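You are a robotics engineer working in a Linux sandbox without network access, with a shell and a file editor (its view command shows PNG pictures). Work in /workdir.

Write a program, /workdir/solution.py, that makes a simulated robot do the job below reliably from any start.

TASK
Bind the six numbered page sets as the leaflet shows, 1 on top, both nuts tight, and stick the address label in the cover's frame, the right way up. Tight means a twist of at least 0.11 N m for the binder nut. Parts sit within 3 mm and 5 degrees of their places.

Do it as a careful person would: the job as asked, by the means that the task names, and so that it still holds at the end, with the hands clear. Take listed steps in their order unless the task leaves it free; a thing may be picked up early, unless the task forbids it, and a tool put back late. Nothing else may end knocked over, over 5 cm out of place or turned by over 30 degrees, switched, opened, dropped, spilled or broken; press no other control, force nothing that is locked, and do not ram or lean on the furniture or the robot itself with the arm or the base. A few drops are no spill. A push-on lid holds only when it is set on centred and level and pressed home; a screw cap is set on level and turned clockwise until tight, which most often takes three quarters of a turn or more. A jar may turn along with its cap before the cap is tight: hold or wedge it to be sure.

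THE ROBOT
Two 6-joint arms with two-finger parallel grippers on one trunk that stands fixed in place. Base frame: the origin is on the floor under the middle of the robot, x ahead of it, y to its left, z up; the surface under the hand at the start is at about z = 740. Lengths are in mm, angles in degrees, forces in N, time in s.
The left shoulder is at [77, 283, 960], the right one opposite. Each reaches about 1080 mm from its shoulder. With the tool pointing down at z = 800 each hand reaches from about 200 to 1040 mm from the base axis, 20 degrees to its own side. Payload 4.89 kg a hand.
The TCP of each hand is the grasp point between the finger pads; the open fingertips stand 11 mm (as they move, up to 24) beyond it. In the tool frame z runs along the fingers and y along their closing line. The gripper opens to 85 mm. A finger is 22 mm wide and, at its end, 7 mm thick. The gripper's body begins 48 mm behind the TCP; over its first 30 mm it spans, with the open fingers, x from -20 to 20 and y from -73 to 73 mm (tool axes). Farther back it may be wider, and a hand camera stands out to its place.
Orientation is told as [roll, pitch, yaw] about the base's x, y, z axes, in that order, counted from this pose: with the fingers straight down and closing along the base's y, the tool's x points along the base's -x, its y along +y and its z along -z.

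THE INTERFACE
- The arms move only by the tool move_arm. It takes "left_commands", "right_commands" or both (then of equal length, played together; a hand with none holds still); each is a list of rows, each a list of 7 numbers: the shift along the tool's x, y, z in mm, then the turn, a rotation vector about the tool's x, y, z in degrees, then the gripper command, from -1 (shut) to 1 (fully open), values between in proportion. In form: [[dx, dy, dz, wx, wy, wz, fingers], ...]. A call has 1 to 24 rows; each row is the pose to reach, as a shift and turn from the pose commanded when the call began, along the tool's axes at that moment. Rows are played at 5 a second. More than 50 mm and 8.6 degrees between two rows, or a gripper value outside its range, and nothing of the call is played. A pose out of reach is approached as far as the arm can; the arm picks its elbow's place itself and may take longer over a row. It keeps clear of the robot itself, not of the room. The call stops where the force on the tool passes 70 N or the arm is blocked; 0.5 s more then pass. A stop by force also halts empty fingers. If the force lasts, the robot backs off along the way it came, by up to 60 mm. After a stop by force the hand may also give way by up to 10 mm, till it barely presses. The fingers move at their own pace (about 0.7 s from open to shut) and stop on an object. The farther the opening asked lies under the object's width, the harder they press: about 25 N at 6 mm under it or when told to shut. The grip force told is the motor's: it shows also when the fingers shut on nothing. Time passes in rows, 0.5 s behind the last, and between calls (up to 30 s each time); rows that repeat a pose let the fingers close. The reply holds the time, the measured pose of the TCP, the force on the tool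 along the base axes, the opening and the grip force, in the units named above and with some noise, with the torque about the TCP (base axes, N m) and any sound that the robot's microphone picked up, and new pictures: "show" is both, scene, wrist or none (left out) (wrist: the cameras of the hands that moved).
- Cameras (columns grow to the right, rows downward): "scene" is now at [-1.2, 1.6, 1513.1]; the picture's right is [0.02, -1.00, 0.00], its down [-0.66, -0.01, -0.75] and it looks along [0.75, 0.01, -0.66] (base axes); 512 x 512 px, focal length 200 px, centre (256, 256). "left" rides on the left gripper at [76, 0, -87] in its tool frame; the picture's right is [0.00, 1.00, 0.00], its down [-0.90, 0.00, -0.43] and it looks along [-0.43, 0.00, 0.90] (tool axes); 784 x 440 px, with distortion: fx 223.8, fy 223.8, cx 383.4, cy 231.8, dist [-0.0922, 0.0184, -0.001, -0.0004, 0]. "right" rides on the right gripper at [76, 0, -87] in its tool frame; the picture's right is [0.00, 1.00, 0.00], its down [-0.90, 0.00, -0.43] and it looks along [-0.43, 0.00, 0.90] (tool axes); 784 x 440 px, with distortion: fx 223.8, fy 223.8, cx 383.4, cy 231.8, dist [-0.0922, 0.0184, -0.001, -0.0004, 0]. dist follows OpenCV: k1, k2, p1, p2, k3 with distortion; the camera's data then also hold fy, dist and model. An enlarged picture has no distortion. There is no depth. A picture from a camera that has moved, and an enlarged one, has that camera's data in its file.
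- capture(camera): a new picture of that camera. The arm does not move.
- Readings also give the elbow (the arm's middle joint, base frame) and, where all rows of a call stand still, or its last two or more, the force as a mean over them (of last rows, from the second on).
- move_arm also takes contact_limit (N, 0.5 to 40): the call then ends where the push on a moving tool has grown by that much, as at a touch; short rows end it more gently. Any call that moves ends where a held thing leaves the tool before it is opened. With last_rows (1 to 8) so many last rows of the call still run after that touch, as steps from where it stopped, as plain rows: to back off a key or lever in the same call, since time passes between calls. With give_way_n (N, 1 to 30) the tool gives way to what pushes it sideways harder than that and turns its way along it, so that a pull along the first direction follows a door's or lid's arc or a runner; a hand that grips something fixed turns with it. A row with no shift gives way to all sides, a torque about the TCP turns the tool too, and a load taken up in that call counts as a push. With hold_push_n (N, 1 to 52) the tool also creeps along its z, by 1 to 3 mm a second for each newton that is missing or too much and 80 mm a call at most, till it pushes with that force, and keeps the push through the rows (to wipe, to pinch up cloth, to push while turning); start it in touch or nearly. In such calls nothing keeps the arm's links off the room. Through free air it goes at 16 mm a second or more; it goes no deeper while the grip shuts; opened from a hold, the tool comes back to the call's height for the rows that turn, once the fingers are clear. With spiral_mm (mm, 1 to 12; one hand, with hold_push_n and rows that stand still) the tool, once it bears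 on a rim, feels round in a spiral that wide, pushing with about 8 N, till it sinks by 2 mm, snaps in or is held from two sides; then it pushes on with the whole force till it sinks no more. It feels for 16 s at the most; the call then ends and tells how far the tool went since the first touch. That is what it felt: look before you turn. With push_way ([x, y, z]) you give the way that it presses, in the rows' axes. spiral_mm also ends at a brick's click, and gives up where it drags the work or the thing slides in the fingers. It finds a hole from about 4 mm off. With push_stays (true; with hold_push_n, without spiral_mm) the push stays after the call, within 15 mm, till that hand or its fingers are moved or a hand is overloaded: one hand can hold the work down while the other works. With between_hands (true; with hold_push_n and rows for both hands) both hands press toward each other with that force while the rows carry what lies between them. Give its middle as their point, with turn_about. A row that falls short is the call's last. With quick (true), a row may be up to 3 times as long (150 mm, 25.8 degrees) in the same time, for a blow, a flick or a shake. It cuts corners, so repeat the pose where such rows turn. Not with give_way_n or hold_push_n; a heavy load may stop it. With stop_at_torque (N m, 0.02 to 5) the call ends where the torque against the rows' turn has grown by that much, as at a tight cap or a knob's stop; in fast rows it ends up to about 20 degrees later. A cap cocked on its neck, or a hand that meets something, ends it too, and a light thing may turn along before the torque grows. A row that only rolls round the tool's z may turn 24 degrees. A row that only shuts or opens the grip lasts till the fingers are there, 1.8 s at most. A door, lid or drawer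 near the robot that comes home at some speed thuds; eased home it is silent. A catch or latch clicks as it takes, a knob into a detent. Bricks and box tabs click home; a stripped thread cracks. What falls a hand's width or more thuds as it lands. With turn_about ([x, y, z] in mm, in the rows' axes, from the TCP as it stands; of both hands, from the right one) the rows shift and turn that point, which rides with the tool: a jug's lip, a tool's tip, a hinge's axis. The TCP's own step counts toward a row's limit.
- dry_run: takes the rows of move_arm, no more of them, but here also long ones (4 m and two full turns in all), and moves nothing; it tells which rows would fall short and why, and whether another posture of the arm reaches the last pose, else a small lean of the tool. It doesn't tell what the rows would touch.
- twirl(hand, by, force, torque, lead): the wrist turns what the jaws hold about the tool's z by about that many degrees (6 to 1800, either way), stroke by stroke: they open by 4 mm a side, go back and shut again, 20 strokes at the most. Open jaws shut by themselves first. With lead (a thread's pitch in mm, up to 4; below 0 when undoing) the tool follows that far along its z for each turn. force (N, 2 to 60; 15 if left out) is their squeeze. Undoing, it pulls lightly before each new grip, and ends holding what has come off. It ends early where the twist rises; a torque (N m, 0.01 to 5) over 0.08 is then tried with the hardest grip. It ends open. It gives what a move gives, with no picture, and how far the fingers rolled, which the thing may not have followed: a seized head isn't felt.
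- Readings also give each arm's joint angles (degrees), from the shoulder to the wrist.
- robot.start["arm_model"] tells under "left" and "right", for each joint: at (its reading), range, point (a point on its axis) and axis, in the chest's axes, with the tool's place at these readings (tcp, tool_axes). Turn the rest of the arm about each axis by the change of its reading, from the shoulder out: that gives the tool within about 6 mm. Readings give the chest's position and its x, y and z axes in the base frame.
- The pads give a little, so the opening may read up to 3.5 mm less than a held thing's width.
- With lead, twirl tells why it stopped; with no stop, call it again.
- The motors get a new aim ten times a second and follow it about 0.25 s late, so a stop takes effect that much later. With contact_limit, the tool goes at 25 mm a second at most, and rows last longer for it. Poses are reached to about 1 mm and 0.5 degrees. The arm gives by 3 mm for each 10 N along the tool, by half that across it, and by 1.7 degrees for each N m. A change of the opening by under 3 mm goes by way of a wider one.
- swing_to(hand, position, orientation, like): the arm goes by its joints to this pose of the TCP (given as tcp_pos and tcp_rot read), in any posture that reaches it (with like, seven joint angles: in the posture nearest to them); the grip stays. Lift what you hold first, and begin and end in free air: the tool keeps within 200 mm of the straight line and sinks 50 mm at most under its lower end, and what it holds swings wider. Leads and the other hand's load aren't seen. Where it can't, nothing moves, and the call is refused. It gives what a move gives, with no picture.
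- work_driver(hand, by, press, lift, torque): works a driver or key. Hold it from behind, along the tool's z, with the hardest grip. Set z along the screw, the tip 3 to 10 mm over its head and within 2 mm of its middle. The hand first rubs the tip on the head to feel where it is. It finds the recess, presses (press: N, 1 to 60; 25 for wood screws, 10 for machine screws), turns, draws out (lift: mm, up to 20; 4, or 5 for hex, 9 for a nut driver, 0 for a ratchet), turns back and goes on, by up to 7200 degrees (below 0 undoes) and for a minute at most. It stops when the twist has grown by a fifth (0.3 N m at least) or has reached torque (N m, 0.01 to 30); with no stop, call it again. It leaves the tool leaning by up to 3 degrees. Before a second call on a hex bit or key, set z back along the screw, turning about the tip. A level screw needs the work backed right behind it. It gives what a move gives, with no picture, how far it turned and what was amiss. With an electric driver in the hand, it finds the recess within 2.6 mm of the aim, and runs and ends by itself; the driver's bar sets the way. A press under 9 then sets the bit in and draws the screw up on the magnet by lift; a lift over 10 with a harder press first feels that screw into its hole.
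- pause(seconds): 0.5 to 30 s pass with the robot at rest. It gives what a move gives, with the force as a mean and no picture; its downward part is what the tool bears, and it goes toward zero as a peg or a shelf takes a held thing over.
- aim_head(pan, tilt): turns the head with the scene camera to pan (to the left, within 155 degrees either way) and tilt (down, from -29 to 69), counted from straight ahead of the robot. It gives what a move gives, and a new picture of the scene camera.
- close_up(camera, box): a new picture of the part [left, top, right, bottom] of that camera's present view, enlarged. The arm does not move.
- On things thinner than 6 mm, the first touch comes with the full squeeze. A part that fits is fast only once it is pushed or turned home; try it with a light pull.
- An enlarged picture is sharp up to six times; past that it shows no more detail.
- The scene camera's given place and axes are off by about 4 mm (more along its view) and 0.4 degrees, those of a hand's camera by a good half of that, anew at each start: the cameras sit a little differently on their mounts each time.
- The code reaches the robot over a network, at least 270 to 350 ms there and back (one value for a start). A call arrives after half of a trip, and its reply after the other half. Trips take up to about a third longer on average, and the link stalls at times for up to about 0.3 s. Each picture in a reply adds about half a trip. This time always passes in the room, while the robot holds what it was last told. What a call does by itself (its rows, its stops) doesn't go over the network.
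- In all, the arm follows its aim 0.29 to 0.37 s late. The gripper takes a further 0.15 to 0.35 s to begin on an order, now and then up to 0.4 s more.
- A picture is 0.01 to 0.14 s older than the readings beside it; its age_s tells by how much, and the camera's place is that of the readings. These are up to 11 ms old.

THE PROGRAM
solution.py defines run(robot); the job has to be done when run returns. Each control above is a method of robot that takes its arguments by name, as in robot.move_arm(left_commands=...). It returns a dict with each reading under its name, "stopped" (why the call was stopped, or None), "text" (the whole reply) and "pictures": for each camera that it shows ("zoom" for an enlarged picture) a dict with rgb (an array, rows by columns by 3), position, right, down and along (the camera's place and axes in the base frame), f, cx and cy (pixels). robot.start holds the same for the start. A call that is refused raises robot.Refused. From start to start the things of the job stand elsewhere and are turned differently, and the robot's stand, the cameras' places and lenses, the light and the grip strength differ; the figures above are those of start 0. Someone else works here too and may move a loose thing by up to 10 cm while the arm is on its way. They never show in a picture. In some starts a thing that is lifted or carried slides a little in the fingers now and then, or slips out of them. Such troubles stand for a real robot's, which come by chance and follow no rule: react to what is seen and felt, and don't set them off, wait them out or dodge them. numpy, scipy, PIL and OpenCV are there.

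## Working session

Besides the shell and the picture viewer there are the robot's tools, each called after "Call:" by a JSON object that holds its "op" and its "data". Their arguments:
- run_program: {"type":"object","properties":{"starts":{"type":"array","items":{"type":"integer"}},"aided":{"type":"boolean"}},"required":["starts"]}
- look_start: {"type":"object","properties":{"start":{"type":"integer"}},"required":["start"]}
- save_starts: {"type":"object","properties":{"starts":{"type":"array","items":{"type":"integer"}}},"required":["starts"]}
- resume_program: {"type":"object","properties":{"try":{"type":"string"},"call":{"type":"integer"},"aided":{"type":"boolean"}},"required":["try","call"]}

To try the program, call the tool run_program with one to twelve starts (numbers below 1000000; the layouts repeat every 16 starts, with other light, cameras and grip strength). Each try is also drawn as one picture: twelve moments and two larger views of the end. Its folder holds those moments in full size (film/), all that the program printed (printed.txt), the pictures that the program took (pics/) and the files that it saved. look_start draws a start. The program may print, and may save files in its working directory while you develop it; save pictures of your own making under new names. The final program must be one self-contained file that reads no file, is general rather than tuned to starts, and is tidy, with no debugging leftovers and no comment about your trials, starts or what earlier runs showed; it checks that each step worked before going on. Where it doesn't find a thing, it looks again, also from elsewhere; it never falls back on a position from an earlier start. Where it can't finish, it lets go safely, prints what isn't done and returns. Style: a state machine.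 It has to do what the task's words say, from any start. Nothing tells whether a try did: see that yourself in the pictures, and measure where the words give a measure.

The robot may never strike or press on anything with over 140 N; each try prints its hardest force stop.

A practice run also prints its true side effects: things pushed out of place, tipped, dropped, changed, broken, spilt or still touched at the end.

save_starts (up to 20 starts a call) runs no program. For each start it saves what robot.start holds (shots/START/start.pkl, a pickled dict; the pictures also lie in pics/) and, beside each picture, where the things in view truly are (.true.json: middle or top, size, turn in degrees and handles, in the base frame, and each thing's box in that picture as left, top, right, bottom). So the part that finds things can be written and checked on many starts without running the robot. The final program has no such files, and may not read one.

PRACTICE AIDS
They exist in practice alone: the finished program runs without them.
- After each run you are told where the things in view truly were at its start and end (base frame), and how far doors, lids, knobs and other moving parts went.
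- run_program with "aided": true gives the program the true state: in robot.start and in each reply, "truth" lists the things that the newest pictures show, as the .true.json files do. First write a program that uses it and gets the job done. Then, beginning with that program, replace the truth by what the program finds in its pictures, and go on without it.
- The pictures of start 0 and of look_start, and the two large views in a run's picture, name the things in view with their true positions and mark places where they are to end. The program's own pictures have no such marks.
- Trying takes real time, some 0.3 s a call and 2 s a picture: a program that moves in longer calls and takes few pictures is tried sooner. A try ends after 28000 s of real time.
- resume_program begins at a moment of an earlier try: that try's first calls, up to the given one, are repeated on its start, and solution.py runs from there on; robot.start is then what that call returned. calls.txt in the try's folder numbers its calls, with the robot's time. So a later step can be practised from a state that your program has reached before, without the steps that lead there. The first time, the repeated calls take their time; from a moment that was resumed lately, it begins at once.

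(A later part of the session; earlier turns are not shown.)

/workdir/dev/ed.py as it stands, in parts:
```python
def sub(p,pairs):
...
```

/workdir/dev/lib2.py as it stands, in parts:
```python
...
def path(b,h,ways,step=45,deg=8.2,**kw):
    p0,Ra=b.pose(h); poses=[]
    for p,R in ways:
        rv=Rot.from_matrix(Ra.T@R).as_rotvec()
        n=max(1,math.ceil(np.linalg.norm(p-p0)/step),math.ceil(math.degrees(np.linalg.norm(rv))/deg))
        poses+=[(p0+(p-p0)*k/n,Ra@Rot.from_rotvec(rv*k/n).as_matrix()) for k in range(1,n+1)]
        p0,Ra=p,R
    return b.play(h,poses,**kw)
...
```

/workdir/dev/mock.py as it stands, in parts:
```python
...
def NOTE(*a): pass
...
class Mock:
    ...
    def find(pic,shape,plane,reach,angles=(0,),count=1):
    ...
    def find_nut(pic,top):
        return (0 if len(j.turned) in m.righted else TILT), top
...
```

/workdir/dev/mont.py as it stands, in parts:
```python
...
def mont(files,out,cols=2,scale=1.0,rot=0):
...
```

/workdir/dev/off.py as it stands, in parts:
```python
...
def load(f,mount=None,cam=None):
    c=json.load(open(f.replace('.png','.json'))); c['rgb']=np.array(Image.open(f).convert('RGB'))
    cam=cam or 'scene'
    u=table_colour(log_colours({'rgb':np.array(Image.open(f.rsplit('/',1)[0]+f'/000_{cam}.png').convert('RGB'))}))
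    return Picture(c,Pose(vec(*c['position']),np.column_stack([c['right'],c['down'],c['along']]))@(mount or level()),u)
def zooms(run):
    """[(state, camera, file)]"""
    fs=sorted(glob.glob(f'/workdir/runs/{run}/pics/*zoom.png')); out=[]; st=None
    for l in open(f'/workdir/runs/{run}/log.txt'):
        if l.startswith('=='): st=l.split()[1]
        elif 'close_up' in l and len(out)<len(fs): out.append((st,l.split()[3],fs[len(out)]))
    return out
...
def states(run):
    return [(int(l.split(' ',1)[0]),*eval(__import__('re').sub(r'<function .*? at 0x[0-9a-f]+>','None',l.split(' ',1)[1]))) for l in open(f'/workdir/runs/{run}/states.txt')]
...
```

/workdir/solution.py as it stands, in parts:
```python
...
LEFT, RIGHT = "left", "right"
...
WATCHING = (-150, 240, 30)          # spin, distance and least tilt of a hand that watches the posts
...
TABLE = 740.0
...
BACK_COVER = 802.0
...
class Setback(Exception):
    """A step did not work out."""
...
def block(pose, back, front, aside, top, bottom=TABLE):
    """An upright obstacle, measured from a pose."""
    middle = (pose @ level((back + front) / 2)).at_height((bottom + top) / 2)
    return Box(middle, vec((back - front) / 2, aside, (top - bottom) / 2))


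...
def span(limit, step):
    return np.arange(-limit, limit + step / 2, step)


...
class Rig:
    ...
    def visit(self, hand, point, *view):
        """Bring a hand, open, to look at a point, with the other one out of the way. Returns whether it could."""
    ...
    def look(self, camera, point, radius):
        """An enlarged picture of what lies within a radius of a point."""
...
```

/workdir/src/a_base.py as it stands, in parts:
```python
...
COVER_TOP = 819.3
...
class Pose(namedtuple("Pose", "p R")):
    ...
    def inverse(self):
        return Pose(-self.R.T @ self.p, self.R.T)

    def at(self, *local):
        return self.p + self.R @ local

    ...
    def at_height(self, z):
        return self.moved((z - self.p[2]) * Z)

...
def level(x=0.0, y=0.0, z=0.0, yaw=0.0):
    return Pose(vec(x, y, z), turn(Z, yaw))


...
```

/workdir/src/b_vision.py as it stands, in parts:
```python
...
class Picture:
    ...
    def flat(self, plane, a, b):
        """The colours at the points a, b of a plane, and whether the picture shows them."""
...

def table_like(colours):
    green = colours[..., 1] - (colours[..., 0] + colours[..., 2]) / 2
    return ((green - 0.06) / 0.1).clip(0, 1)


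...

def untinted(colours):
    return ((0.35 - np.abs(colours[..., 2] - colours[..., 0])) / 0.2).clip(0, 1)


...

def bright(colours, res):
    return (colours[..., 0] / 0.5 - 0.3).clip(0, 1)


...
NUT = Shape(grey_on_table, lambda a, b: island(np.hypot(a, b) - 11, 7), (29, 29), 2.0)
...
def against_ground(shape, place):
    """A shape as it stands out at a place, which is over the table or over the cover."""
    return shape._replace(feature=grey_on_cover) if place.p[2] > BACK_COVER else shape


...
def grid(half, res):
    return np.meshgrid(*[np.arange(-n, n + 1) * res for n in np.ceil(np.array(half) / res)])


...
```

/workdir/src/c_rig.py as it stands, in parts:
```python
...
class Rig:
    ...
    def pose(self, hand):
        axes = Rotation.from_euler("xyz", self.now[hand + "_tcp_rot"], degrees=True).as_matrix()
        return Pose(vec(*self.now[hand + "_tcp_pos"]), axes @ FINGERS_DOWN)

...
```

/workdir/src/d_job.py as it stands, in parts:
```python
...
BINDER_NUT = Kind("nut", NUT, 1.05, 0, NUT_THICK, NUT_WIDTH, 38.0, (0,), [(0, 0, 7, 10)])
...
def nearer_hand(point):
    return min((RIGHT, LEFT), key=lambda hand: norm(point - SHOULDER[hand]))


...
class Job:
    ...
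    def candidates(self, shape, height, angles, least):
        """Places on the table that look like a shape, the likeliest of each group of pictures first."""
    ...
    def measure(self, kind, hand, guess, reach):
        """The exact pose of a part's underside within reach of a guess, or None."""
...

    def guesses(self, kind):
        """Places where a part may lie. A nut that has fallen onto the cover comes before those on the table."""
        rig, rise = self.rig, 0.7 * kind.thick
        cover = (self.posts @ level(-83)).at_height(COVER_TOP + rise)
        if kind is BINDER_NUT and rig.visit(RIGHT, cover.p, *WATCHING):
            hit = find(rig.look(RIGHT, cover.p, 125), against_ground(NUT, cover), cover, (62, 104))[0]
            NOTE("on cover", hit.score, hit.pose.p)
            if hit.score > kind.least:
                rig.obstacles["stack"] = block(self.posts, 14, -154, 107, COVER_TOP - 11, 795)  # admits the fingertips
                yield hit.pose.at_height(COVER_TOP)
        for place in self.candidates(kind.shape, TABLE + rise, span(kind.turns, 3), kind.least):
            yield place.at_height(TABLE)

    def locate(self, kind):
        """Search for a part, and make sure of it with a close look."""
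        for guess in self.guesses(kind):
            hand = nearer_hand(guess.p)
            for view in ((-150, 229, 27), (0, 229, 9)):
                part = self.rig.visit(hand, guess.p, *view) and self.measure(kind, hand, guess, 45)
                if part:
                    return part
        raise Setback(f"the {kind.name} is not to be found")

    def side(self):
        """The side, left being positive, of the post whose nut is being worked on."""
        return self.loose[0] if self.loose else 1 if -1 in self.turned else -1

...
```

```bash
cd /workdir; sed -n 450,880p src/d_job.py
```

```text
            places = [part.moved(shift) for shift in polyline(path)]
            if (spheres_at(places[-1], kind)[:, 0].min() > self.posts.p[0] - TABLE_EDGE + 35
                    and clearance(places[-1:], spheres, boxes) > 20 and clearance(places, spheres, boxes) > least):
                yield path

    def presses(self, kind, part, least):
        """The hands and poses that can put shut fingertips on top of a part."""
        spots = sorted((0.94 * sphere[0] for sphere in kind.spheres), key=abs)
        for tilt, along, hand, aside, spin in itertools.product(
                range(12, 62, 8), spots, (RIGHT, LEFT), (0, -25, 25, -55, 55, -85, 85), (90, 180)):
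            point = part.at(along, 0, NUT_WIDTH if self.nut_tilt == 90 else kind.thick)
            press = pressing(point, tool_axes(outward(hand, point) + aside, tilt, spin))
            if self.can_reach(hand, press) and self.rig.room(approach(hand, press), 0) > least:
                yield hand, press

    def plan_drag(self, kind, part):
        """The hand, its pose on the part, and shifts that bring the part within reach or at least nearer."""
        paths = list(self.drag_paths(kind, part))
        enough = [path for path in paths[:30] if self.plan_pick(kind, part.moved(path[-1]))]
        for least in (8, 1):
            presses = list(self.presses(kind, part, least))
            for path, (hand, press) in itertools.product(enough + paths, presses):
                if all(self.can_reach(hand, press.moved(shift)) for shift in path):
                    rows = [press.moved(shift) for shift in polyline([*path, path[-1] + 40 * Z])]
                    if self.rig.room(rows, 0) > least:
                        return hand, press, path[1:]
        raise Setback(f"the {kind.name} is out of reach")

    def drag(self, kind, part):
        """Slide a part that cannot be pinched where it lies, with the fingertips on top of it."""
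        rig = self.rig
        hand, press, shifts = self.plan_drag(kind, part)
        NOTE("drag", hand, press.p, shifts)
        ways = approach(hand, press)
        rig.park(other(hand))
        rig.opening[hand] = 0.0
        rig.travel(hand, ways[4])
        rig.move(hand, ways[3], ways[2], ways[1], press.moved(7 * Z))
        if rig.touch(hand, press.moved(-7.5 * Z), 3) is None:
            raise Setback(f"the {kind.name} is not under the fingertips")
        rig.wipe(hand, [rig.aim[hand].moved(shift) for shift in shifts], 6)
        rig.move(hand, within_reach(hand, rig.aim[hand].moved(40 * Z)))

    def take_hold(self, hand, kind):
        """Shut the fingers on a part. Returns their opening."""
        if abs(self.rig.fingers(hand, 0) - kind.width + 0.8) > 2.5:
            raise Setback(f"the {kind.name} is not between the fingers")
        return self.rig.width(hand)

    def find_grasp(self, kind):
        """Find a part, and bring it within reach if need be. Returns a way to pinch it."""
        for _ in range(4):
            part = self.locate(kind)
            grasp = self.plan_pick(kind, part)
            if grasp:
                return grasp
            self.drag(kind, part)
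        raise Setback(f"the {kind.name} is still out of reach")

    def pick_part(self, kind):
        rig = self.rig
        if not next(self.labels(), None):
            raise Setback("the label feeder is not in sight")
        grasp = self.find_grasp(kind)
        hand, ways = grasp.hand, approach(grasp.hand, grasp.pick)
        rig.park(other(hand))
        rig.opening[hand] = kind.opening
        rig.travel(hand, ways[4])
        rig.move(hand, ways[3], ways[2])
        part = grasp.pick @ grasp.grip.inverse()
        seen = part if self.nut_tilt == 90 else self.measure(kind, hand, part, 25)
        if not seen or norm(seen.p - part.p) > 8 or norm(turn_vector(part.R.T @ seen.R)) > 8:
            raise Setback(f"the {kind.name} has been moved")
        ways = approach(hand, seen @ grasp.grip)
        rig.move(hand, ways[1])
        if (rig.touch(hand, ways[0], 6, step=5) or 0) > 3:
            for name, side in FINGER_MARKS.items():
                rig.obstacles[name] = Box(ways[0] @ level(0, side * (kind.opening / 2 + 6), 20), vec(11, 4, 4))
            raise Setback("the fingers came down on something")
        self.take_hold(hand, kind)
        rig.obstacles = {name: box for name, box in rig.obstacles.items() if name not in FINGER_MARKS}
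        too_high = (rig.pose(hand) @ grasp.grip.inverse()).p[2] - part.p[2]
        self.grasp = grasp._replace(grip=grasp.grip.moved(too_high * Z), pick=ways[0])
        rig.move(hand, *ways[1:], step=30)

    def lower_on(self, kind, goal, grip, depth):
        """Lower the part in hand over the post tips until it has sunk by a depth."""
        rig, hand = self.rig, self.grasp.hand

        def sunk():
            NOTE("sunk", POST_TOP - (rig.pose(hand) @ grip.inverse()).p[2], (rig.pose(hand) @ grip.inverse()).p - goal.p)
            return POST_TOP - (rig.pose(hand) @ grip.inverse()).p[2]

        hover = goal.at_height(POST_TOP + 4) @ grip
        rig.move(hand, hover.moved(5 * Z))
        rig.settle(hand, hover, grip.inverse().p)
        rig.lower(hand, depth + 8, 4, step=2)
        if sunk() < 1.8:
            rig.feel_for_hole(hand)
        if sunk() < depth - 1.2:
            rig.move(hand, hover.moved(5 * Z))
            raise Setback(f"the {kind.name} does not go over the post")

    def let_go(self, kind):
        rig, hand = self.rig, self.grasp.hand
        rig.fingers(hand, kind.opening)
        self.grasp = None
        rig.move(hand, *corridor(hand, rig.aim[hand])[1:3])

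    # ------------------------------------------------------------ clamp bar

    def pick_bar(self):
        self.pick_part(CLAMP_BAR)
        return self.set_bar

    def set_bar(self):
        rig = self.rig
        hand, grip, _, heading = self.grasp
        beside = (self.seat(CLAMP_BAR, heading) @ grip).moved(self.posts.R @ vec(-60, 0, 26))
        rig.travel(hand, corridor(hand, beside)[2], spheres_at(grip.inverse(), CLAMP_BAR))
        rig.move(hand, beside)
        face = rig.pose(hand) @ grip.inverse() @ level(z=BAR_THICK, yaw=-90)
        holes = find_holes(rig.look(hand, face.p, 55), face, 14, 2)
        if not holes:
            raise Setback("the bar's holes are not in sight")
        NOTE("bar in hand", face.inverse().at(*holes.p), holes.yaw - face.yaw)
        self.grasp = self.grasp._replace(grip=(holes @ level(z=-BAR_THICK, yaw=90)).inverse() @ rig.pose(hand))
        seat = self.seat(CLAMP_BAR, self.posts.yaw + 90 * np.sign(math.sin(math.radians(heading - self.posts.yaw))))
        self.lower_on(CLAMP_BAR, seat, self.grasp.grip, POST_TOP - COVER_TOP - 1.5)
        self.let_go(CLAMP_BAR)
        top = seat.moved(BAR_THICK * Z)
        picture = rig.look(hand, top.p, 75)
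        hit = find(picture, BAR_ON_COVER, top, 10, span(4, 1))[0]
        NOTE("bar on", hit.score, hit.pose.p - top.p, hit.pose.yaw - top.yaw)
        if hit.score < 0.5 or norm(hit.pose.p - top.p) > 6:
            raise Setback("the bar does not lie on the cover")
        self.follow_posts(picture)
        self.bar_on = True
        return self.check_post

    # ------------------------------------------------------------ nuts

    def check_post(self):
        """See whether the post that is being worked on is bare or has its nut, and where it now stands."""
        rig, side = self.rig, self.side()
        post = self.posts @ level(0, side * POST_ASIDE)
        rig.visit(RIGHT, self.posts.p, *WATCHING)
        picture = rig.look(RIGHT, post.p, 30)
        nut = find_nut_on_post(picture, post.at_height(nut_height(self.turned.get(side, 0)) + NUT_THICK))
        seen = nut or find_post_tip(picture, post, 7)
        if not seen:
            raise Setback("the post is not in sight")
        self.set_posts(self.posts.moved((seen.p - post.p) * (1, 1, 0)))
        if not nut:
            self.turned.pop(side, None)
            self.loose = []
        elif side not in self.turned:
            self.loose = [side, -side, side] if self.turned else [side]     # tightening one nut eases the other
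            self.turned[side] = 0.0
        return self.turn_nut if nut else self.pick_nut

    def pick_nut(self):
        self.pick_part(BINDER_NUT)
        return self.next_step()

    def plan_rolls(self):
        """Where to put down the nut in hand, and the hand and the heading with which it can be rolled over there."""
        rig = self.rig
        carrier, grip, pick, _ = self.grasp

        def feasible(hand, poses):
            return all(self.can_reach(hand, pose) for pose in poses) and rig.room(poses, BINDER_NUT.opening) > 12

        for aside, ahead in itertools.product(sorted(span(400, 80), key=abs), (-130, -170, -210)):
            point = self.posts.at_height(TABLE).at(ahead, aside, 0)
            for hand, heading in itertools.product((RIGHT, LEFT), range(0, 360, 15)):
                place = level(*point, heading + 180 if self.nut_tilt == 90 else (pick @ grip.inverse()).yaw)
                if (feasible(hand, [rolling(point + up * Z, heading, tilt) for up in (10, 70) for tilt in ROLL_TILTS])
                        and feasible(carrier, corridor(carrier, place @ grip))):
                    if find(rig.look("scene", point, 200), NUT, place.moved(9 * Z), 50)[0].score < BINDER_NUT.least:
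                        return place, hand, heading
                    break
        raise Setback("there is no room to turn the nut over")

    def right_nut(self):
        """Put a nut that is not upright down in the open, and roll it onto its collar, a quarter turn at a time."""
        rig = self.rig
        carrier, grip = self.grasp[:2]
        rig.park(carrier)
        place, hand, heading = self.plan_rolls()
        NOTE("rolls", place.p, place.yaw, hand, heading)
        ways = corridor(carrier, place @ grip)
        rig.travel(carrier, ways[3], spheres_at(grip.inverse(), BINDER_NUT))
        rig.move(carrier, ways[2], ways[1])
        self.put_down(carrier)
        rig.move(carrier, *ways[1:4])
        rig.park(other(hand))
        rig.opening[hand] = BINDER_NUT.opening
        rig.travel(hand, rolling(place.p + 70 * Z, heading, ROLL_TILTS[0]))
        for back, height in ((3, 14.5),) if self.nut_tilt == 90 else ((0, 10), (6.5, 14.5)):
            point = level(*place.p, heading).at(-back, 0, height)
            rig.move(hand, rolling(point + 14 * Z, heading, ROLL_TILTS[0]))
            rig.touch(hand, rolling(point, heading, ROLL_TILTS[0]), 5)
            self.take_hold(hand, BINDER_NUT)
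            rig.move(hand, *[rolling(point + 30 * Z, heading, tilt) for tilt in ROLL_TILTS])
            self.put_down(hand)
            rig.move(hand, *[rolling(point + 60 * Z, heading, tilt) for tilt in ROLL_TILTS[::-1]])
        return self.pick_nut

    def put_down(self, hand):
        """Lower the nut in a hand until it meets the table, and let go."""
        self.rig.lower(hand, 40, 3)
        self.rig.fingers(hand, BINDER_NUT.opening)
        self.grasp = None

    def nut_grip(self, guess):
        """The grip on the nut in hand, as its hole shows it. A nut that sits badly is put down on the cover."""
        rig = self.rig
        hand, planned, _, heading = self.grasp
        top = guess @ level(z=NUT_THICK)
        hole = find(rig.look(hand, top.p, 25), NUT_HOLE, top, 8)[0]
        grip = (hole.pose @ level(z=-NUT_THICK)).inverse() @ rig.pose(hand)
        NOTE("nut in hand", hole.score, planned.p - grip.p)
        if hole.score < 0.5 or norm(grip.p - planned.p) > 6:
            above = self.seat(BINDER_NUT, heading).moved(20 * Z) @ planned
            rig.move(hand, above, above.moved(-70 * X), step=10)
            self.put_down(hand)
            raise Setback("the nut sits badly in the fingers")
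        return grip

    def gauge_nut(self, seat):
        """Touch the post's tip with the nut's collar, to learn how deep it sits in the fingers. Returns the grip."""
        rig = self.rig
        hand, grip = self.grasp[:2]
        grip = self.nut_grip(rig.pose(hand) @ grip.inverse())
        rig.settle(hand, seat.at_height(POST_TOP + 8) @ grip @ level(y=4), grip.inverse().p)
        if rig.lower(hand, 16, 3, step=2) is None:
            raise Setback("the nut does not meet the post")
        return self.nut_grip((rig.pose(hand) @ grip.inverse()).at_height(POST_TOP))

    def set_nut(self):
        rig = self.rig
        hand, grip, _, heading = self.grasp
        seat = self.seat(BINDER_NUT, heading)
        ways = corridor(hand, seat @ grip)
        rig.travel(hand, ways[2], spheres_at(grip.inverse(), BINDER_NUT))
        rig.move(hand, ways[1])
        grip = self.gauge_nut(seat)
        self.lower_on(BINDER_NUT, seat, grip, POST_TOP - NUT_START)
        nut = rig.pose(hand) @ grip.inverse()
        if norm(self.nut_grip(nut).p - grip.p) > 1.2 or nut.p[2] < NUT_START - 2.5:
            raise Setback("the nut has slid in the fingers")
        self.let_go(BINDER_NUT)
        return self.check_post

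    def plan_strokes(self, post):
        """The hand, its grip and the headings between which it turns the nut, whole eighths of a turn apart."""
        hands = sorted((RIGHT, LEFT), key=lambda hand: norm(self.rig.pose(hand).p - post))
        for tilt, hand in itertools.product((0, 8, 14, 20, 26, 32), hands):
            middle, grip = outward(hand, post), pinch(tilt, 0)
            for half in (112.5, 90, 67.5):
                poses = [level(*post[:2], NUT_START, middle + aside) @ grip for aside in span(half, 15)]
                if (all(reachable(hand, pose, 8) for pose in poses)
                        and self.rig.room([pose.moved(20 * Z) for pose in poses], BINDER_NUT.opening) > 8):
                    return hand, grip, middle + half, middle - half
        raise Setback("no hand can turn the nut")

    def turn_nut(self):
        """Turn a nut briskly while it runs free, then in small steps with the twist measured."""
        rig, side = self.rig, self.side()
        post = self.seat(BINDER_NUT, 0).p
        hand, grip, first, last = self.plan_strokes(post)

        def holding(heading, ahead=0.0):
            return level(*post[:2], nut_height(self.turned[side] + ahead), heading) @ grip

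        def screw(start, end, **options):
            """Returns the heading reached."""
            rows = route(hand, rig.aim[hand], [holding(angle, start - angle) for angle in stages(start, end, 8)])
            if rig.play(hand, rows + rows[-1:] * 2, **options):
                middle = (start + end) / 2
                end = middle + (level(yaw=-middle) @ rig.pose(hand) @ grip.inverse()).yaw
            self.turned[side] += start - end
            return end

        rig.park(other(hand))
        rig.opening[hand] = BINDER_NUT.opening
        ways = corridor(hand, holding(first))
        rig.travel(hand, ways[2])
        rig.move(hand, ways[1])
        rig.move(hand, ways[0], step=8, rest=3)
        heading, narrowest, greatest = first, self.take_hold(hand, BINDER_NUT), 0.0
        easy_steps = 0 if self.turned[side] else 3
        for _ in range(70):
            if heading <= last:
                rig.fingers(hand, BINDER_NUT.opening)
                rig.follow(hand, [holding(angle) for angle in stages(last, first, 22) + [first] * 3], quick=True)
                heading, narrowest = first, self.take_hold(hand, BINDER_NUT)
            if easy_steps >= 3:
                heading = screw(heading, last, stop_at_torque=0.09)
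                easy_steps = 0 if rig.now["stopped"] else 3
                continue
            heading = screw(heading, max(last, heading - 5))
            twist = rig.twist(hand, post)
            NOTE("creep", side, self.turned[side], twist)
            greatest, narrowest = max(greatest, twist), min(narrowest, rig.width(hand))
            riding_over_corners = rig.width(hand) > narrowest + 1.2
            if greatest >= (TIGHT if riding_over_corners else WELL_TIGHT):
                break
            easy_steps = easy_steps + 1 if abs(twist) < TIGHT / 2 and not riding_over_corners else 0
        else:
            raise Setback("the nut does not get tight")
        rig.fingers(hand, BINDER_NUT.opening)
        rig.move(hand, *corridor(hand, rig.aim[hand])[1:3])
        self.loose.pop(0)
        return self.next_step()

    # ------------------------------------------------------------ label

    def fingertips(self, *point):
        """The left hand's pose with its shut fingertips at a point over the frame."""
        for tilt in range(12, 45, 3):
            axes = tool_axes(outward(LEFT, self.frame.p), tilt, -90)
            if reachable(LEFT, Pose(self.frame.at(30, -42, 20) - FINGERTIP * axes[:, 2], axes), 8):
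                break
        return pressing(self.frame.at(*point), axes)

    def watch_frame(self):
        """Have the left hand look down on the cover, and measure the frame. Returns the picture."""
        rig = self.rig
        guess = (self.posts @ level(-FRAME_AHEAD)).at_height(COVER_TOP)
        rig.opening[LEFT] = 85.0
        rig.travel(LEFT, rig.viewpoint(LEFT, guess.p, -150, 215, 18))
        picture = rig.look(LEFT, guess.p, 70)
        frame = find(picture, FRAME, guess, 10, span(4, 0.5))[0]
        NOTE("frame", frame.score, frame.pose.p - guess.p, frame.pose.yaw - guess.yaw)
        if frame.score < 0.4:
            raise Setback("the frame is not in sight")
        self.frame = frame.pose
        return picture

    def locate_label(self):
        """Search for the label, make sure of it with a close look and learn its print."""
        rig = self.rig
        for guess in self.labels():
            if rig.visit(RIGHT, guess.p, 90, 210, 15):
                rough = find(rig.look(RIGHT, guess.p, 130), LABEL, guess, 110, span(45, 3))[0]
                picture = rig.look(RIGHT, rough.pose.p, 70)
                exact = find(picture, LABEL_EDGES, rough.pose, 8, span(5, 0.5))[0]
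                NOTE("label", rough.score, exact.score, exact.pose.p, exact.pose.yaw)
                if rough.score > 0.55 and exact.score > 0.35:
                    self.set_feeder(exact.pose)
                    self.print = printed(picture, exact.pose)
                    return exact.pose
        raise Setback("the label is not to be found")

    def peel_label(self):
        rig = self.rig
        label, grip = self.locate_label(), label_grip(67)
        rig.opening[RIGHT] = 24.0
        rig.travel(RIGHT, label @ level(-70, 0, 90) @ grip)
        rig.move(RIGHT, label @ level(-55, 0, 45) @ grip)
        again = find(rig.look(RIGHT, label.p, 60), self.print, label, 10, span(4, 1))[0]
        NOTE("label again", again.score, again.pose.p - label.p, again.pose.yaw - label.yaw)
        if again.score < 0.45 or norm(again.pose.p - label.p) > 7:
            raise Setback("the feeder has been moved")
        rig.move(RIGHT, label @ level(-45) @ grip)
        if rig.touch(RIGHT, label @ grip, 5, step=5) is not None:
            raise Setback("the fingers met something at the feeder")
        rig.fingers(RIGHT, 0)
        self.grasp = Grasp(RIGHT, label_grip(72), label @ grip, self.posts.yaw)
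        peeling = [label @ Pose(vec(0, -10, rise), turn(X, -roll)) @ level(0, 10) @ grip
                   for roll, rise in ((4, 0), (8, 0), (12, 0), (14, 2), (14, 5), (14, 10), (12, 20), (0, 70))]
        rig.move(RIGHT, *peeling, step=5)
        return self.lay_label

    def lay_label(self):
        """Lay the label's free end in the frame, pin it with the other hand and draw the fingers out."""
        rig = self.rig
        self.watch_frame()
        frame, grip = self.frame, self.grasp.grip
        wanted = frame @ level(0.4, 0.4, 1.5)
        aim = wanted @ level(z=8.5)
        rig.move(RIGHT, aim @ level(-70, -60, 60) @ grip, aim @ level(z=36) @ grip)
        for _ in range(5):
            rig.move(RIGHT, aim @ grip, step=6)
            label = find(rig.look(LEFT, frame.p, 70), self.print, wanted, 22, span(15, 0.5))[0]
            NOTE("print", label.score, frame.inverse().at(*label.pose.p), label.pose.yaw - frame.yaw)
            if label.score < 0.45:
                self.grasp = None
                raise Setback("the label is not in the fingers")
            if norm(label.pose.p - wanted.p) < 1.0 and abs(label.pose.yaw - wanted.yaw) < 1.6:
                break
            aim = wanted @ label.pose.inverse() @ aim
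        rig.opening[LEFT] = 0.0
        rig.move(LEFT, within_reach(LEFT, self.fingertips(6, 35, 70)), self.fingertips(6, 20, 16))
        if rig.lower(LEFT, 22, 3) is None:
            raise Setback("the fingertips do not meet the label")
        rig.play(LEFT, [rig.aim[LEFT]] * 8, push_stays=True, **rig.pushing(LEFT, 20))
        rig.fingers(RIGHT, 5)
        self.grasp, self.label_laid = None, True
        rig.shift(RIGHT, frame.R @ vec(-11, -26, 0), step=1.2)
        rig.move(RIGHT, rig.aim[RIGHT] @ level(z=-50), (rig.aim[RIGHT] @ level(z=-100)).moved(vec(0, -100, 60)))
        return self.press_label

    def press_label(self):
        rig = self.rig
        rig.opening[LEFT] = 0.0
        for aside in (20, 0, -20, -39, 39):
            rig.let_up(LEFT)
            rig.move(LEFT, *[self.fingertips(-24, aside, z) for z in (9, 2)], step=15)
            rig.wipe(LEFT, [self.fingertips(27, aside, 0)], 6)
        rig.let_up(LEFT)
        rig.move(LEFT, within_reach(LEFT, self.fingertips(0, 35, 70)))
        return self.inspect

    def inspect(self):
        picture = self.watch_frame()
        label = find(picture, self.print, self.frame.moved(0.3 * Z), 10, span(8, 0.5))[0]
        NOTE("end", label.score, self.frame.inverse().at(*label.pose.p), label.pose.yaw - self.frame.yaw)
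        if label.score < 0.45:
            raise Setback("the label does not lie flat in the frame")
        self.label_on = norm(label.pose.p - self.frame.p) < 3 and abs(label.pose.yaw - self.frame.yaw) < 5
        if not self.label_on:
            print("The label is stuck off the frame's middle.")
        return self.finish


def run(robot):
    Job(robot).run()
```

```bash
cd /workdir; grep -n "pick_nut" runs/056_start250/log.txt | head -3; awk '/pick_nut/{f=1} f' runs/056_start250/log.txt | cut -c1-200 | head -60
```

```text
443:== pick_nut after call 216
467:!! SETBACK pick_nut the nut has been moved
477:== pick_nut after call 236
== pick_nut after call 216
217 424.4 r 17 [561.1, -419.1, 1219.8] [0.0, 0.1, 0.2] F [0.5, 0.0, -0.3] T [0.02, -0.02, 0.03] w 85.1 0.1 
218 424.4 close_up scene
219 424.4 close_up scene
220 424.4 close_up scene
221 424.4 close_up scene
   # candidate 0.811 [ 744.28 -597.67  816.  ] 15.0
222 430.9 r 17 [726.2, -214.7, 951.0] [16.2, 25.5, -129.6] F [0.7, -0.2, 1.2] T [0.01, 0.01, -0.01] w 85.1 0.0 
223 432.2 pause 
224 432.2 close_up right [726.2, -214.7, 950.9] [16.2, 25.6, -129.5]
   # on cover 1.683 [ 725.72 -275.15  828.4 ]
225 434.2 r 3 [671.9, -284.8, 935.4] [14.4, 23.5, -134.7] F [-0.6, -0.5, 0.8] T [0.01, 0.01, 0.0] w 85.1 0.0 
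226 435.6 pause 
227 435.6 close_up right [671.9, -284.6, 935.3] [14.4, 23.3, -134.7]
   # nut 1.853 [ 722.82 -282.16  830.3 ]
   # nut scores 1.009 0.487 1.264
   # found 0 [ 718.55 -280.58  832.3 ] 0.247
228 440.9 r 19 [718.2, -280.6, 995.6] [-0.1, 0.1, 12.2] F [-0.5, 0.4, -0.2] T [0.02, -0.01, 0.03] w 37.8 0.1 
229 442.8 r 4 [717.6, -280.4, 899.6] [-0.1, 0.2, 12.1] F [-0.1, -0.4, 0.2] T [0.01, -0.03, -0.03] w 37.8 0.0 
230 444.1 pause 
231 444.1 close_up right [717.5, -280.4, 899.6] [-0.1, 0.1, 12.1]
   # nut 1.869 [ 717.16 -287.89  830.3 ]
   # nut scores 1.084 0.528 1.22
   # found 0 [ 711.36 -287.07  832.3 ] 0.247
!! SETBACK pick_nut the nut has been moved
== recover after call 231
232 446.4 pause 
233 449.1 r 8 [719.4, -280.5, 1014.1] [-0.1, 0.1, 12.1] F [-0.3, 0.1, -1.3] T [-0.02, 0.01, 0.04] w 37.8 0.1 
== check_post after call 233
234 453.9 r 19 [808.9, -212.1, 957.0] [15.9, 25.8, -131.3] F [0.1, 0.1, 0.5] T [0.0, -0.01, -0.01] w 85.3 0.1 
235 455.2 pause 
236 455.2 close_up right [808.9, -212.0, 957.0] [16.0, 25.8, -131.2]
   # nut on post 0.364 0.361 [-2.65  0.43  0.  ] [-2.12 -2.83  0.  ]
   # tip 1.939 [0.01 0.09 0.  ]
== pick_nut after call 236
237 460.2 r 17 [560.3, -419.4, 1219.7] [0.2, -0.3, 0.0] F [-0.2, -0.1, 0.2] T [-0.03, -0.01, 0.03] w 85.3 0.1 
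238 460.2 close_up scene
239 460.2 close_up scene
240 460.2 close_up scene
241 460.2 close_up scene
   # candidate 0.811 [ 744.29 -597.64  816.  ] 15.0
242 466.6 r 17 [724.6, -214.1, 951.2] [16.2, 25.3, -129.7] F [-0.1, 1.1, -0.6] T [0.0, 0.04, -0.02] w 85.3 0.1 
243 468.0 pause 
244 468.0 close_up right [724.7, -214.1, 951.1] [16.2, 25.3, -129.6]
   # on cover 1.725 [ 725.73 -275.6   828.4 ]
245 470.0 r 3 [670.9, -284.4, 936.3] [14.4, 23.3, -134.9] F [0.3, -0.4, -0.7] T [-0.01, -0.02, -0.01] w 85.3 0.1 
246 471.4 pause 
247 471.4 close_up right [671.0, -284.3, 936.2] [14.4, 23.2, -134.9]
   # nut 1.853 [ 722.88 -281.97  830.3 ]
   # nut scores 1.033 0.503 1.267
   # found 0 [ 718.75 -280.13  832.3 ] 0.247
248 476.8 r 19 [719.5, -280.9, 993.2] [0.1, -0.1, 12.1] F [0.3, 0.0, 0.6] T [-0.01, 0.04, 0.0] w 37.9 0.0 
249 478.4 r 3 [720.6, -280.1, 898.0] [0.2, 0.1, 12.0] F [-0.6, 0.1, 0.2] T [-0.01, 0.02, -0.01] w 37.9 0.1 
250 479.7 pause 
251 479.7 close_up right [720.5, -280.0, 897.9] [0.2, 0.0, 12.0]
   # nut 1.852 [ 718.16 -287.78  830.3 ]
   # nut scores 1.088 0.523 1.236
   # found 0 [ 711.77 -287.1   832.3 ] 0.247
!! SETBACK pick_nut the nut has been moved
== recover after call 251
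```

```bash
cd /workdir; cat dev/off.py; cat dev/mont.py; ls runs/056_start250/pics | sed -n 1,400p | grep -n zoom | grep png | sed -n 25,45p; for d in runs/056_*; do echo $d; grep -E "# on cover" $d/log.txt | head -2; done
```

```text
import sys,glob,json
exec(''.join(open('/workdir/src/'+f).read() for f in('a_base.py','b_vision.py','c_rig.py','d_job.py')))
from truth import L
from PIL import Image
np.set_printoptions(precision=2,suppress=True,linewidth=200)
def NOTE(*a): print('  #',*a)
def load(f,mount=None,cam=None):
    c=json.load(open(f.replace('.png','.json'))); c['rgb']=np.array(Image.open(f).convert('RGB'))
    cam=cam or 'scene'
    u=table_colour(log_colours({'rgb':np.array(Image.open(f.rsplit('/',1)[0]+f'/000_{cam}.png').convert('RGB'))}))
    return Picture(c,Pose(vec(*c['position']),np.column_stack([c['right'],c['down'],c['along']]))@(mount or level()),u)
def zooms(run):
    """[(state, camera, file)]"""
    fs=sorted(glob.glob(f'/workdir/runs/{run}/pics/*zoom.png')); out=[]; st=None
    for l in open(f'/workdir/runs/{run}/log.txt'):
        if l.startswith('=='): st=l.split()[1]
        elif 'close_up' in l and len(out)<len(fs): out.append((st,l.split()[3],fs[len(out)]))
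    return out
array=np.array; float32=np.float32; Lie=lambda **k:k
def states(run):
    return [(int(l.split(' ',1)[0]),*eval(__import__('re').sub(r'<function .*? at 0x[0-9a-f]+>','None',l.split(' ',1)[1]))) for l in open(f'/workdir/runs/{run}/states.txt')]
def lay(run): return L[int(run.split('start')[1])%16]
import sys
from PIL import Image, ImageDraw
def mont(files,out,cols=2,scale=1.0,rot=0):
    ims=[Image.open(f).convert('RGB').rotate(rot,expand=True) for f in files]
    ims=[i.resize((int(i.width*scale),int(i.height*scale)),Image.LANCZOS) for i in ims]
    w=max(i.width for i in ims);h=max(i.height for i in ims)
    rows=(len(ims)+cols-1)//cols
    W=Image.new('RGB',(w*cols,h*rows))
    for k,i in enumerate(ims):
        ImageDraw.Draw(i).text((3,3),'/'.join(files[k].split('/')[-3::2]),fill=(255,255,0))
        W.paste(i,((k%cols)*w,(k//cols)*h))
    W.save(out)
if __name__=='__main__':
    sc=sys.argv[3].split(',')
    mont(sys.argv[4:],sys.argv[1],int(sys.argv[2]),float(sc[0]),int(sc[1]) if len(sc)>1 else 0)
58:156_zoom.png
60:167_zoom.png
62:175_zoom.png
64:186_zoom.png
66:190_zoom.png
68:191_zoom.png
70:192_zoom.png
72:193_zoom.png
74:194_zoom.png
76:195_zoom.png
78:196_zoom.png
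80:197_zoom.png
82:200_zoom.png
84:204_zoom.png
86:207_zoom.png
88:211_zoom.png
90:222_zoom.png
92:223_zoom.png
94:224_zoom.png
96:225_zoom.png
98:229_zoom.png
runs/056_start250
   # on cover 1.683 [ 725.72 -275.15  828.4 ]
   # on cover 1.725 [ 725.73 -275.6   828.4 ]
runs/056_start251
   # on cover 1.688 [ 777.63 -124.95  828.4 ]
   # on cover 1.668 [ 777.72 -124.71  828.4 ]
runs/056_start252
   # on cover 1.777 [724.56 -27.05 828.4 ]
   # on cover 1.771 [724.53 -25.8  828.4 ]
runs/056_start254
   # on cover 1.724 [ 773.47 -174.5   828.4 ]
   # on cover 1.738 [ 773.61 -174.68  828.4 ]
runs/056_start255
   # on cover 1.694 [ 728.53 -174.69  828.4 ]
   # on cover 1.682 [ 728.18 -174.85  828.4 ]
runs/056_start257
   # on cover 1.638 [776.71  24.83 828.4 ]
   # on cover 1.609 [776.79  25.02 828.4 ]
runs/056_start260
   # on cover 1.716 [725.06 -79.27 828.4 ]
   # on cover 1.714 [725.21 -76.95 828.4 ]
runs/056_start261
   # on cover 1.895 [724.33 -75.85 828.4 ]
   # on cover 1.89 [724.47 -76.15 828.4 ]
```

```bash
cd /workdir/dev; cat > /tmp/a.py <<'E'
import sys; sys.path.insert(0,'/workdir/dev')
from off import *
from mont import mont
fs=[]
for r in ('056_start250','056_start261'):
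    z=[q for q in zooms(r) if q[0]=='pick_nut' and q[1]!='scene']
    fs+=[q[2] for q in z[:2]]
mont(fs,'/tmp/m.png',2,0.8)
E
timeout 100 python3 /tmp/a.py
```

```text
(no output)
```

View /tmp/m.png

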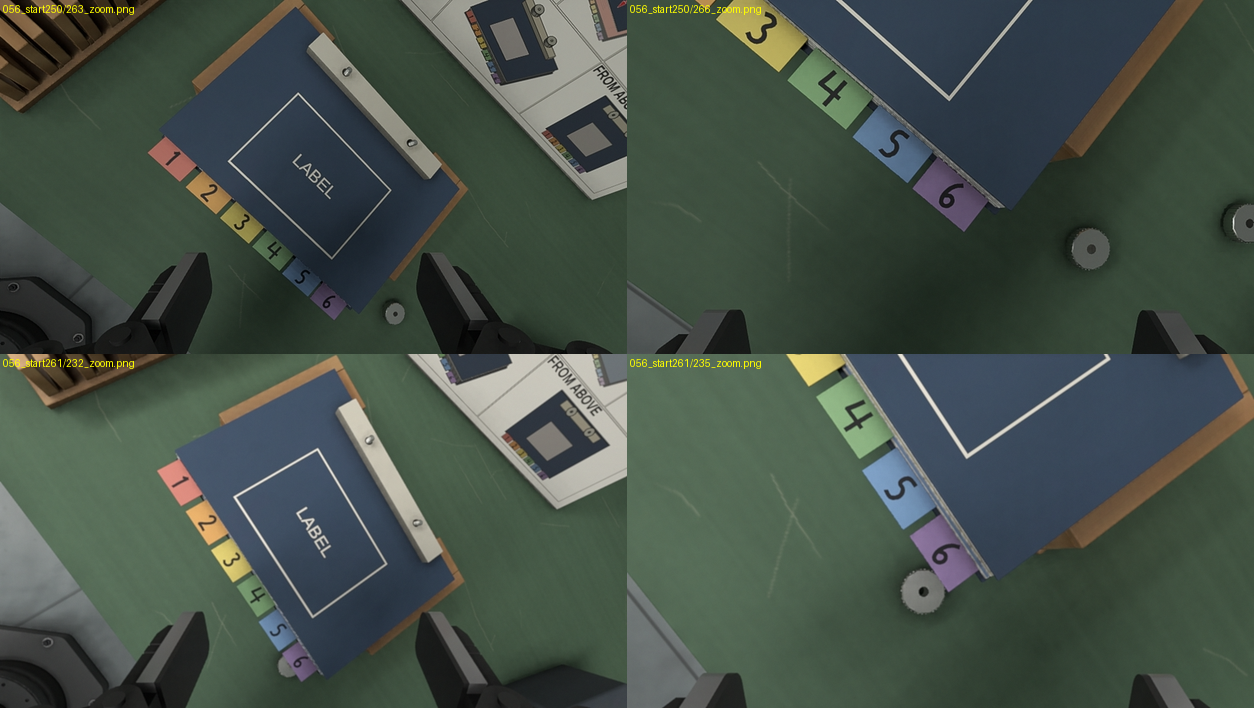

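```bash
cd /workdir/dev; cat ed.py; cat > /tmp/a.py <<'E'
import sys; sys.path.insert(0,'/workdir/dev')
from off import *
import off
def grey(c):
    green = c[..., 1] - (c[..., 0] + c[..., 2]) / 2
    return (1-table_like(c))*((0.2 + green) / 0.1).clip(0, 1) * untinted(c)
def gc(c,res): return 2*grey(c)-1
def gt(c,res): return grey(c)-table_like(c)
for r in sorted(glob.glob('/workdir/runs/056_*')):
    r=r.split('/')[-1]
    st=[s for s in states(r) if s[1]=='pick_nut'][0]
    posts=st[2]['posts']; mount=st[3]['mount']
    z=[q for q in zooms(r) if q[0]=='pick_nut' and q[1]!='scene']
    pic=load(z[0][2],mount['right'],'right')
    cover=(posts@level(-83)).at_height(COVER_TOP+9.1)
    h=find(pic,NUT._replace(feature=gc),cover,(62,104))[0]
    h0=find(pic,NUT._replace(feature=grey_on_cover),cover,(62,104))[0]
    c,_=pic.flat(h0.pose,*grid((6,6),1.0))
    print(r,'old',round(h0.score,2),posts.inverse().at(*h0.pose.p),'green',np.median(c[...,1]-(c[...,0]+c[...,2])/2).round(2),'new',round(h.score,2),posts.inverse().at(*h.pose.p))
E
timeout 200 python3 /tmp/a.py
```

```text
def sub(p,pairs):
    p='/workdir/src/'+p
    s=open(p).read()
    for a,b in pairs:
        if isinstance(a,tuple):
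            assert s.count(a[0])==1,(p,a,s.count(a[0]))
            i=s.index(a[0]); j=s.index(a[1],i) if a[1] else len(s); s=s[:i]+b+s[j:]
        else:
            assert s.count(a)==1,(p,a,s.count(a)); s=s.replace(a,b)
    open(p,'w').write(s)
056_start250 old 1.77 [-145.    -75.19   -5.9 ] green -0.21 new 0.89 [-80.94  -5.45  -5.9 ]
056_start251 old 1.63 [-145.    -74.97   -5.9 ] green -0.22 new 1.16 [-81.87  -5.65  -5.9 ]
056_start252 old 1.74 [-145.    -79.15   -5.9 ] green -0.2 new 1.1 [-82.16  -7.55  -5.9 ]
056_start254 old 1.72 [-145.    -74.96   -5.9 ] green -0.21 new 1.01 [-81.19  -7.35  -5.9 ]
056_start255 old 1.8 [-143.92  -75.1    -5.9 ] green -0.22 new 1.01 [-80.85  -5.07  -5.9 ]
056_start257 old 1.65 [-145.    -77.24   -5.9 ] green -0.2 new 0.95 [-81.04  -6.82  -5.9 ]
056_start260 old 1.65 [-145.    -72.82   -5.9 ] green -0.22 new 0.78 [-80.68   1.28  -5.9 ]
056_start261 old 1.91 [-145.    -79.21   -5.9 ] green -0.21 new 1.09 [-80.62  -7.77  -5.9 ]
```

```bash
cd /workdir/dev; python3 - <<'E'
from ed import sub
sub('b_vision.py',[
('''def table_like(colours):
    green = colours[..., 1] - (colours[..., 0] + colours[..., 2]) / 2
    return ((green - 0.06) / 0.1).clip(0, 1)
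''','''def greenness(colours):
    return colours[..., 1] - (colours[..., 0] + colours[..., 2]) / 2


def table_like(colours):
    return ((greenness(colours) - 0.06) / 0.1).clip(0, 1)
'''),
(('def untinted(colours):','def bright(colours'),'''def greyness(colours):
    untinted = ((0.35 - np.abs(colours[..., 2] - colours[..., 0])) / 0.2).clip(0, 1)
    not_purple = ((greenness(colours) + 0.2) / 0.1).clip(0, 1)
    return untinted * not_purple * (1 - table_like(colours))


def pale_on_table(colours, res):
    return greyness(colours) * (colours[..., 0] / 0.35).clip(0, 1) - table_like(colours)


def grey_on_table(colours, res):
    return greyness(colours) - table_like(colours)


def grey_on_cover(colours, res):
    unprinted = cv2.morphologyEx(colours, cv2.MORPH_OPEN, np.ones((int(2 / res) * 2 + 1,) * 2))
    return 2 * greyness(unprinted) - 1


'''),
])
E
cat > /tmp/a.py <<'E'
import sys; sys.path.insert(0,'/workdir/dev')
from off import *
for r in sorted(glob.glob('/workdir/runs/056_*')):
    r=r.split('/')[-1]
    st=[s for s in states(r) if s[1]=='pick_nut'][0]
    posts=st[2]['posts']; mount=st[3]['mount']
    z=[q for q in zooms(r) if q[0]=='pick_nut' and q[1]!='scene']
    pic=load(z[0][2],mount['right'],'right')
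    cover=(posts@level(-83)).at_height(COVER_TOP+9.1)
    h=find(pic,against_ground(NUT,cover),cover,(62,104))[0]
    print(r,round(h.score,2),posts.inverse().at(*h.pose.p), posts.p)
E
timeout 200 python3 /tmp/a.py; ls ../runs/052_start250 ../runs/052_start250/pics | tail -30; cat ../runs/052_start250/printed.txt
```

```text
056_start250 0.52 [-79.73   1.31  -5.9 ] [ 870.39 -199.36  834.3 ]
056_start251 1.09 [-81.35  -0.4   -5.9 ] [921.9  -50.68 834.3 ]
056_start252 0.83 [-82.05  -1.81  -5.9 ] [870.95  49.61 834.3 ]
056_start254 0.77 [-81.42  -0.99  -5.9 ] [ 918.86 -100.34  834.3 ]
056_start255 0.87 [-79.48   0.02  -5.9 ] [870.34 -98.81 834.3 ]
056_start257 0.77 [-79.71  -0.93  -5.9 ] [920.04 100.55 834.3 ]
056_start260 0.28 [-80.18  -3.06  -5.9 ] [868.6    0.05 834.3 ]
056_start261 0.92 [-79.61  -2.01  -5.9 ] [870.53  -0.18 834.3 ]
251_zoom.json
251_zoom.png
259_zoom.json
259_zoom.png
267_zoom.json
267_zoom.png
269_zoom.json
269_zoom.png
270_zoom.json
270_zoom.png
271_zoom.json
271_zoom.png
272_zoom.json
272_zoom.png
273_zoom.json
273_zoom.png
274_zoom.json
274_zoom.png
275_zoom.json
275_zoom.png
276_zoom.json
276_zoom.png
279_zoom.json
279_zoom.png
284_zoom.json
284_zoom.png
295_zoom.json
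295_zoom.png
306_zoom.json
306_zoom.png
pick_sheet: stopped in row 7 (left hand): the held thing left the tool; the commanded pose is now the measured one
The part has slipped out of the fingers.
turn_nut: the nut is not between the fingers
turn_nut: the nut is not between the fingers
turn_nut: the nut is not between the fingers
turn_nut: the nut is not between the fingers
recover: stopped in row 3 (right hand): the held thing left the tool; the commanded pose is now the measured one
turn_nut: the nut is not between the fingers
Not done: nut, tightening, label
```

```bash
cd /workdir/dev; ls ../runs | cut -c1-3 | uniq -c | tail -12; cat > /tmp/a.py <<'E'
import sys; sys.path.insert(0,'/workdir/dev')
from off import *
import os
n=0
for r in sorted(glob.glob('/workdir/runs/05[01]_*')+glob.glob('/workdir/runs/04[5-9]_*')):
    r=r.split('/')[-1]
    if not os.path.exists(f'/workdir/runs/{r}/states.txt'): continue
    try:
        st=[s for s in states(r) if s[1]=='lay_label']
    except Exception as e: print(r,e); continue
    z=[q for q in zooms(r) if q[0]=='lay_label']
    if not st or not z: continue
    st=st[0]
    posts=st[2]['posts']; mount=st[3]['mount']
    pic=load(z[0][2],mount['left'],'left')
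    cover=(posts@level(-80)).at_height(COVER_TOP+11)
    h=find(pic,against_ground(NUT,cover),cover,45)[0]
    print(r,round(h.score,2),posts.inverse().at(*h.pose.p), find_nut(pic,h.pose@level(z=2)) is not None)
E
timeout 300 python3 /tmp/a.py | paste - - | cut -c1-200
```

```text
      8 045
      8 046
      8 047
     12 048
     10 049
      6 050
     12 051
     12 052
      2 053
      1 054
      1 055
      8 056
  # nut scores 1.3113532066345215 0.4904305338859558 0.4340207278728485	051_start228 0.17 [-78.64   0.79  -4.  ] True
  # nut scores 1.2979693412780762 0.4799988567829132 0.382951945066452	051_start229 0.24 [-77.06   0.36  -4.  ] True
  # nut scores 0.4231175184249878 0.13469405472278595 0.14426366984844208	051_start230 0.1 [-124.     17.81   -4.  ] False
  # nut scores 0.43065670132637024 0.19088727235794067 0.23964564502239227	051_start231 0.11 [-124.     19.56   -4.  ] False
  # nut scores 0.8563718199729919 0.42090481519699097 0.244659423828125	051_start232 0.16 [-78.93  -6.83  -4.  ] False
  # nut scores 1.2907512187957764 0.4759584367275238 0.3555651605129242	051_start233 0.17 [-78.93  -2.45  -4.  ] True
  # nut scores 1.3271028995513916 0.47194191813468933 0.6423026919364929	051_start234 0.31 [-76.     1.46  -4.  ] True
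  # nut scores 0.43167412281036377 0.1702054738998413 0.18102192878723145	051_start235 0.06 [-124.     21.69   -4.  ] False
  # nut scores 1.3249119520187378 0.44888463616371155 0.46763524413108826	051_start236 0.21 [-75.95   3.09  -4.  ] True
  # nut scores 1.2900729179382324 0.4981361925601959 0.41463595628738403	051_start240 0.26 [-76.42  -2.3   -4.  ] True
  # nut scores 1.3006153106689453 0.4644031822681427 0.37300950288772583	051_start241 0.22 [-77.25   1.86  -4.  ] True
  # nut scores 1.3075975179672241 0.4617045223712921 0.6011750102043152	051_start242 0.19 [-76.92  -1.55  -4.  ] True
```

```bash
cd /workdir/dev; python3 - <<'E'
from ed import sub
sub('d_job.py',[
(('    def guesses(self, kind):','    def side(self):'),'''    def guesses(self, kind):
        """Places where a part may lie, and how far off each may be. A nut that has fallen on the cover comes first."""
        rig, rise = self.rig, 0.7 * kind.thick
        cover = (self.posts @ level(-83)).at_height(COVER_TOP + rise)
        if kind is BINDER_NUT and rig.visit(RIGHT, cover.p, *WATCHING):
            hit = find(rig.look(RIGHT, cover.p, 125), against_ground(NUT, cover), cover, (62, 104))[0]
            NOTE("on cover", hit.score, hit.pose.p)
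            if hit.score > kind.least:
                yield hit.pose.at_height(COVER_TOP), 10
        for place in self.candidates(kind.shape, TABLE + rise, span(kind.turns, 3), kind.least):
            yield place.at_height(TABLE), 45

    def locate(self, kind):
        """Search for a part, and make sure of it with a close look."""
        rig = self.rig
        for guess, reach in self.guesses(kind):
            hand = nearer_hand(guess.p)
            for view in ((-150, 229, 27), (0, 229, 9)):
                part = rig.visit(hand, guess.p, *view) and self.measure(kind, hand, guess, reach)
                if part:
                    if part.p[2] > BACK_COVER:      # the fingertips may come right down to the cover
                        rig.obstacles["stack"] = block(self.posts, 14, -154, 107, COVER_TOP - 11, 795)
                    return part
        raise Setback(f"the {kind.name} is not to be found")

'''),
])
E
cd ..; cat mk.sh final.sh; ./mk.sh; cat dev/exp_cover.py >> solution.py; cd dev; timeout 500 python3 mock.py 0 5 2>&1 | tail -8
```

```text
#!/bin/bash
# mk.sh [run_folder call]  -> dev build, optionally resuming
cd /workdir; cat src/a_base.py src/b_vision.py src/c_rig.py src/d_job.py src/z_dev.py > solution.py
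if [ -n "$1" ]; then L=$(grep "^$2 " runs/$1/states.txt | tail -1 | cut -d' ' -f2-); echo "RESUME = ($2, $L)" >> solution.py; fi
python3 -c "import ast;ast.parse(open('/workdir/solution.py').read())"
#!/bin/bash
cd /workdir; cat src/a_base.py src/b_vision.py src/c_rig.py src/d_job.py | grep -v '^\s*NOTE(' > solution.py
python3 - <<'PY'
import ast
s=open('/workdir/solution.py').read().rstrip('\n')+'\n'
open('/workdir/solution.py','w').write(s)
t=ast.parse(s)
print('lines',s.count('\n'),'long',[i+1 for i,l in enumerate(s.split('\n')) if len(l)>120], 'NOTE' in s)
import re,collections
names=collections.Counter(re.findall(r'[A-Za-z_]\w*',s))
defs=[n.name for n in ast.walk(t) if isinstance(n,(ast.FunctionDef,ast.ClassDef))]+[n.id for n in ast.walk(t) if isinstance(n,ast.Name) and isinstance(n.ctx,ast.Store)]+[n.attr for n in ast.walk(t) if isinstance(n,ast.Attribute) and isinstance(n.ctx,ast.Store)]
print('unused',sorted({d for d in defs if names[d]<2}))
PY
The binder is bound and labelled.
0 [-35. -61.   0.] t 902 calls 329 looks 89 cpu 7 {('thread_sheet', 'wrist1'): 15, ('pick_sheet', 'rack'): 5, ('set_bar', 'bar'): -8, ('set_nut', 'bar'): 2, ('turn_nut', 'bar'): 2, ('peel_label', 'feeder'): 5, ('lay_label', 'HANDS'): 15}
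The binder is bound and labelled.
5 [0. 0. 0.] t 884 calls 323 looks 84 cpu 5 {('thread_sheet', 'wrist1'): 15, ('pick_sheet', 'rack'): 5, ('set_bar', 'bar'): -8, ('set_nut', 'bar'): 2, ('turn_nut', 'bar'): 2, ('peel_label', 'feeder'): 5, ('lay_label', 'HANDS'): 15}
```

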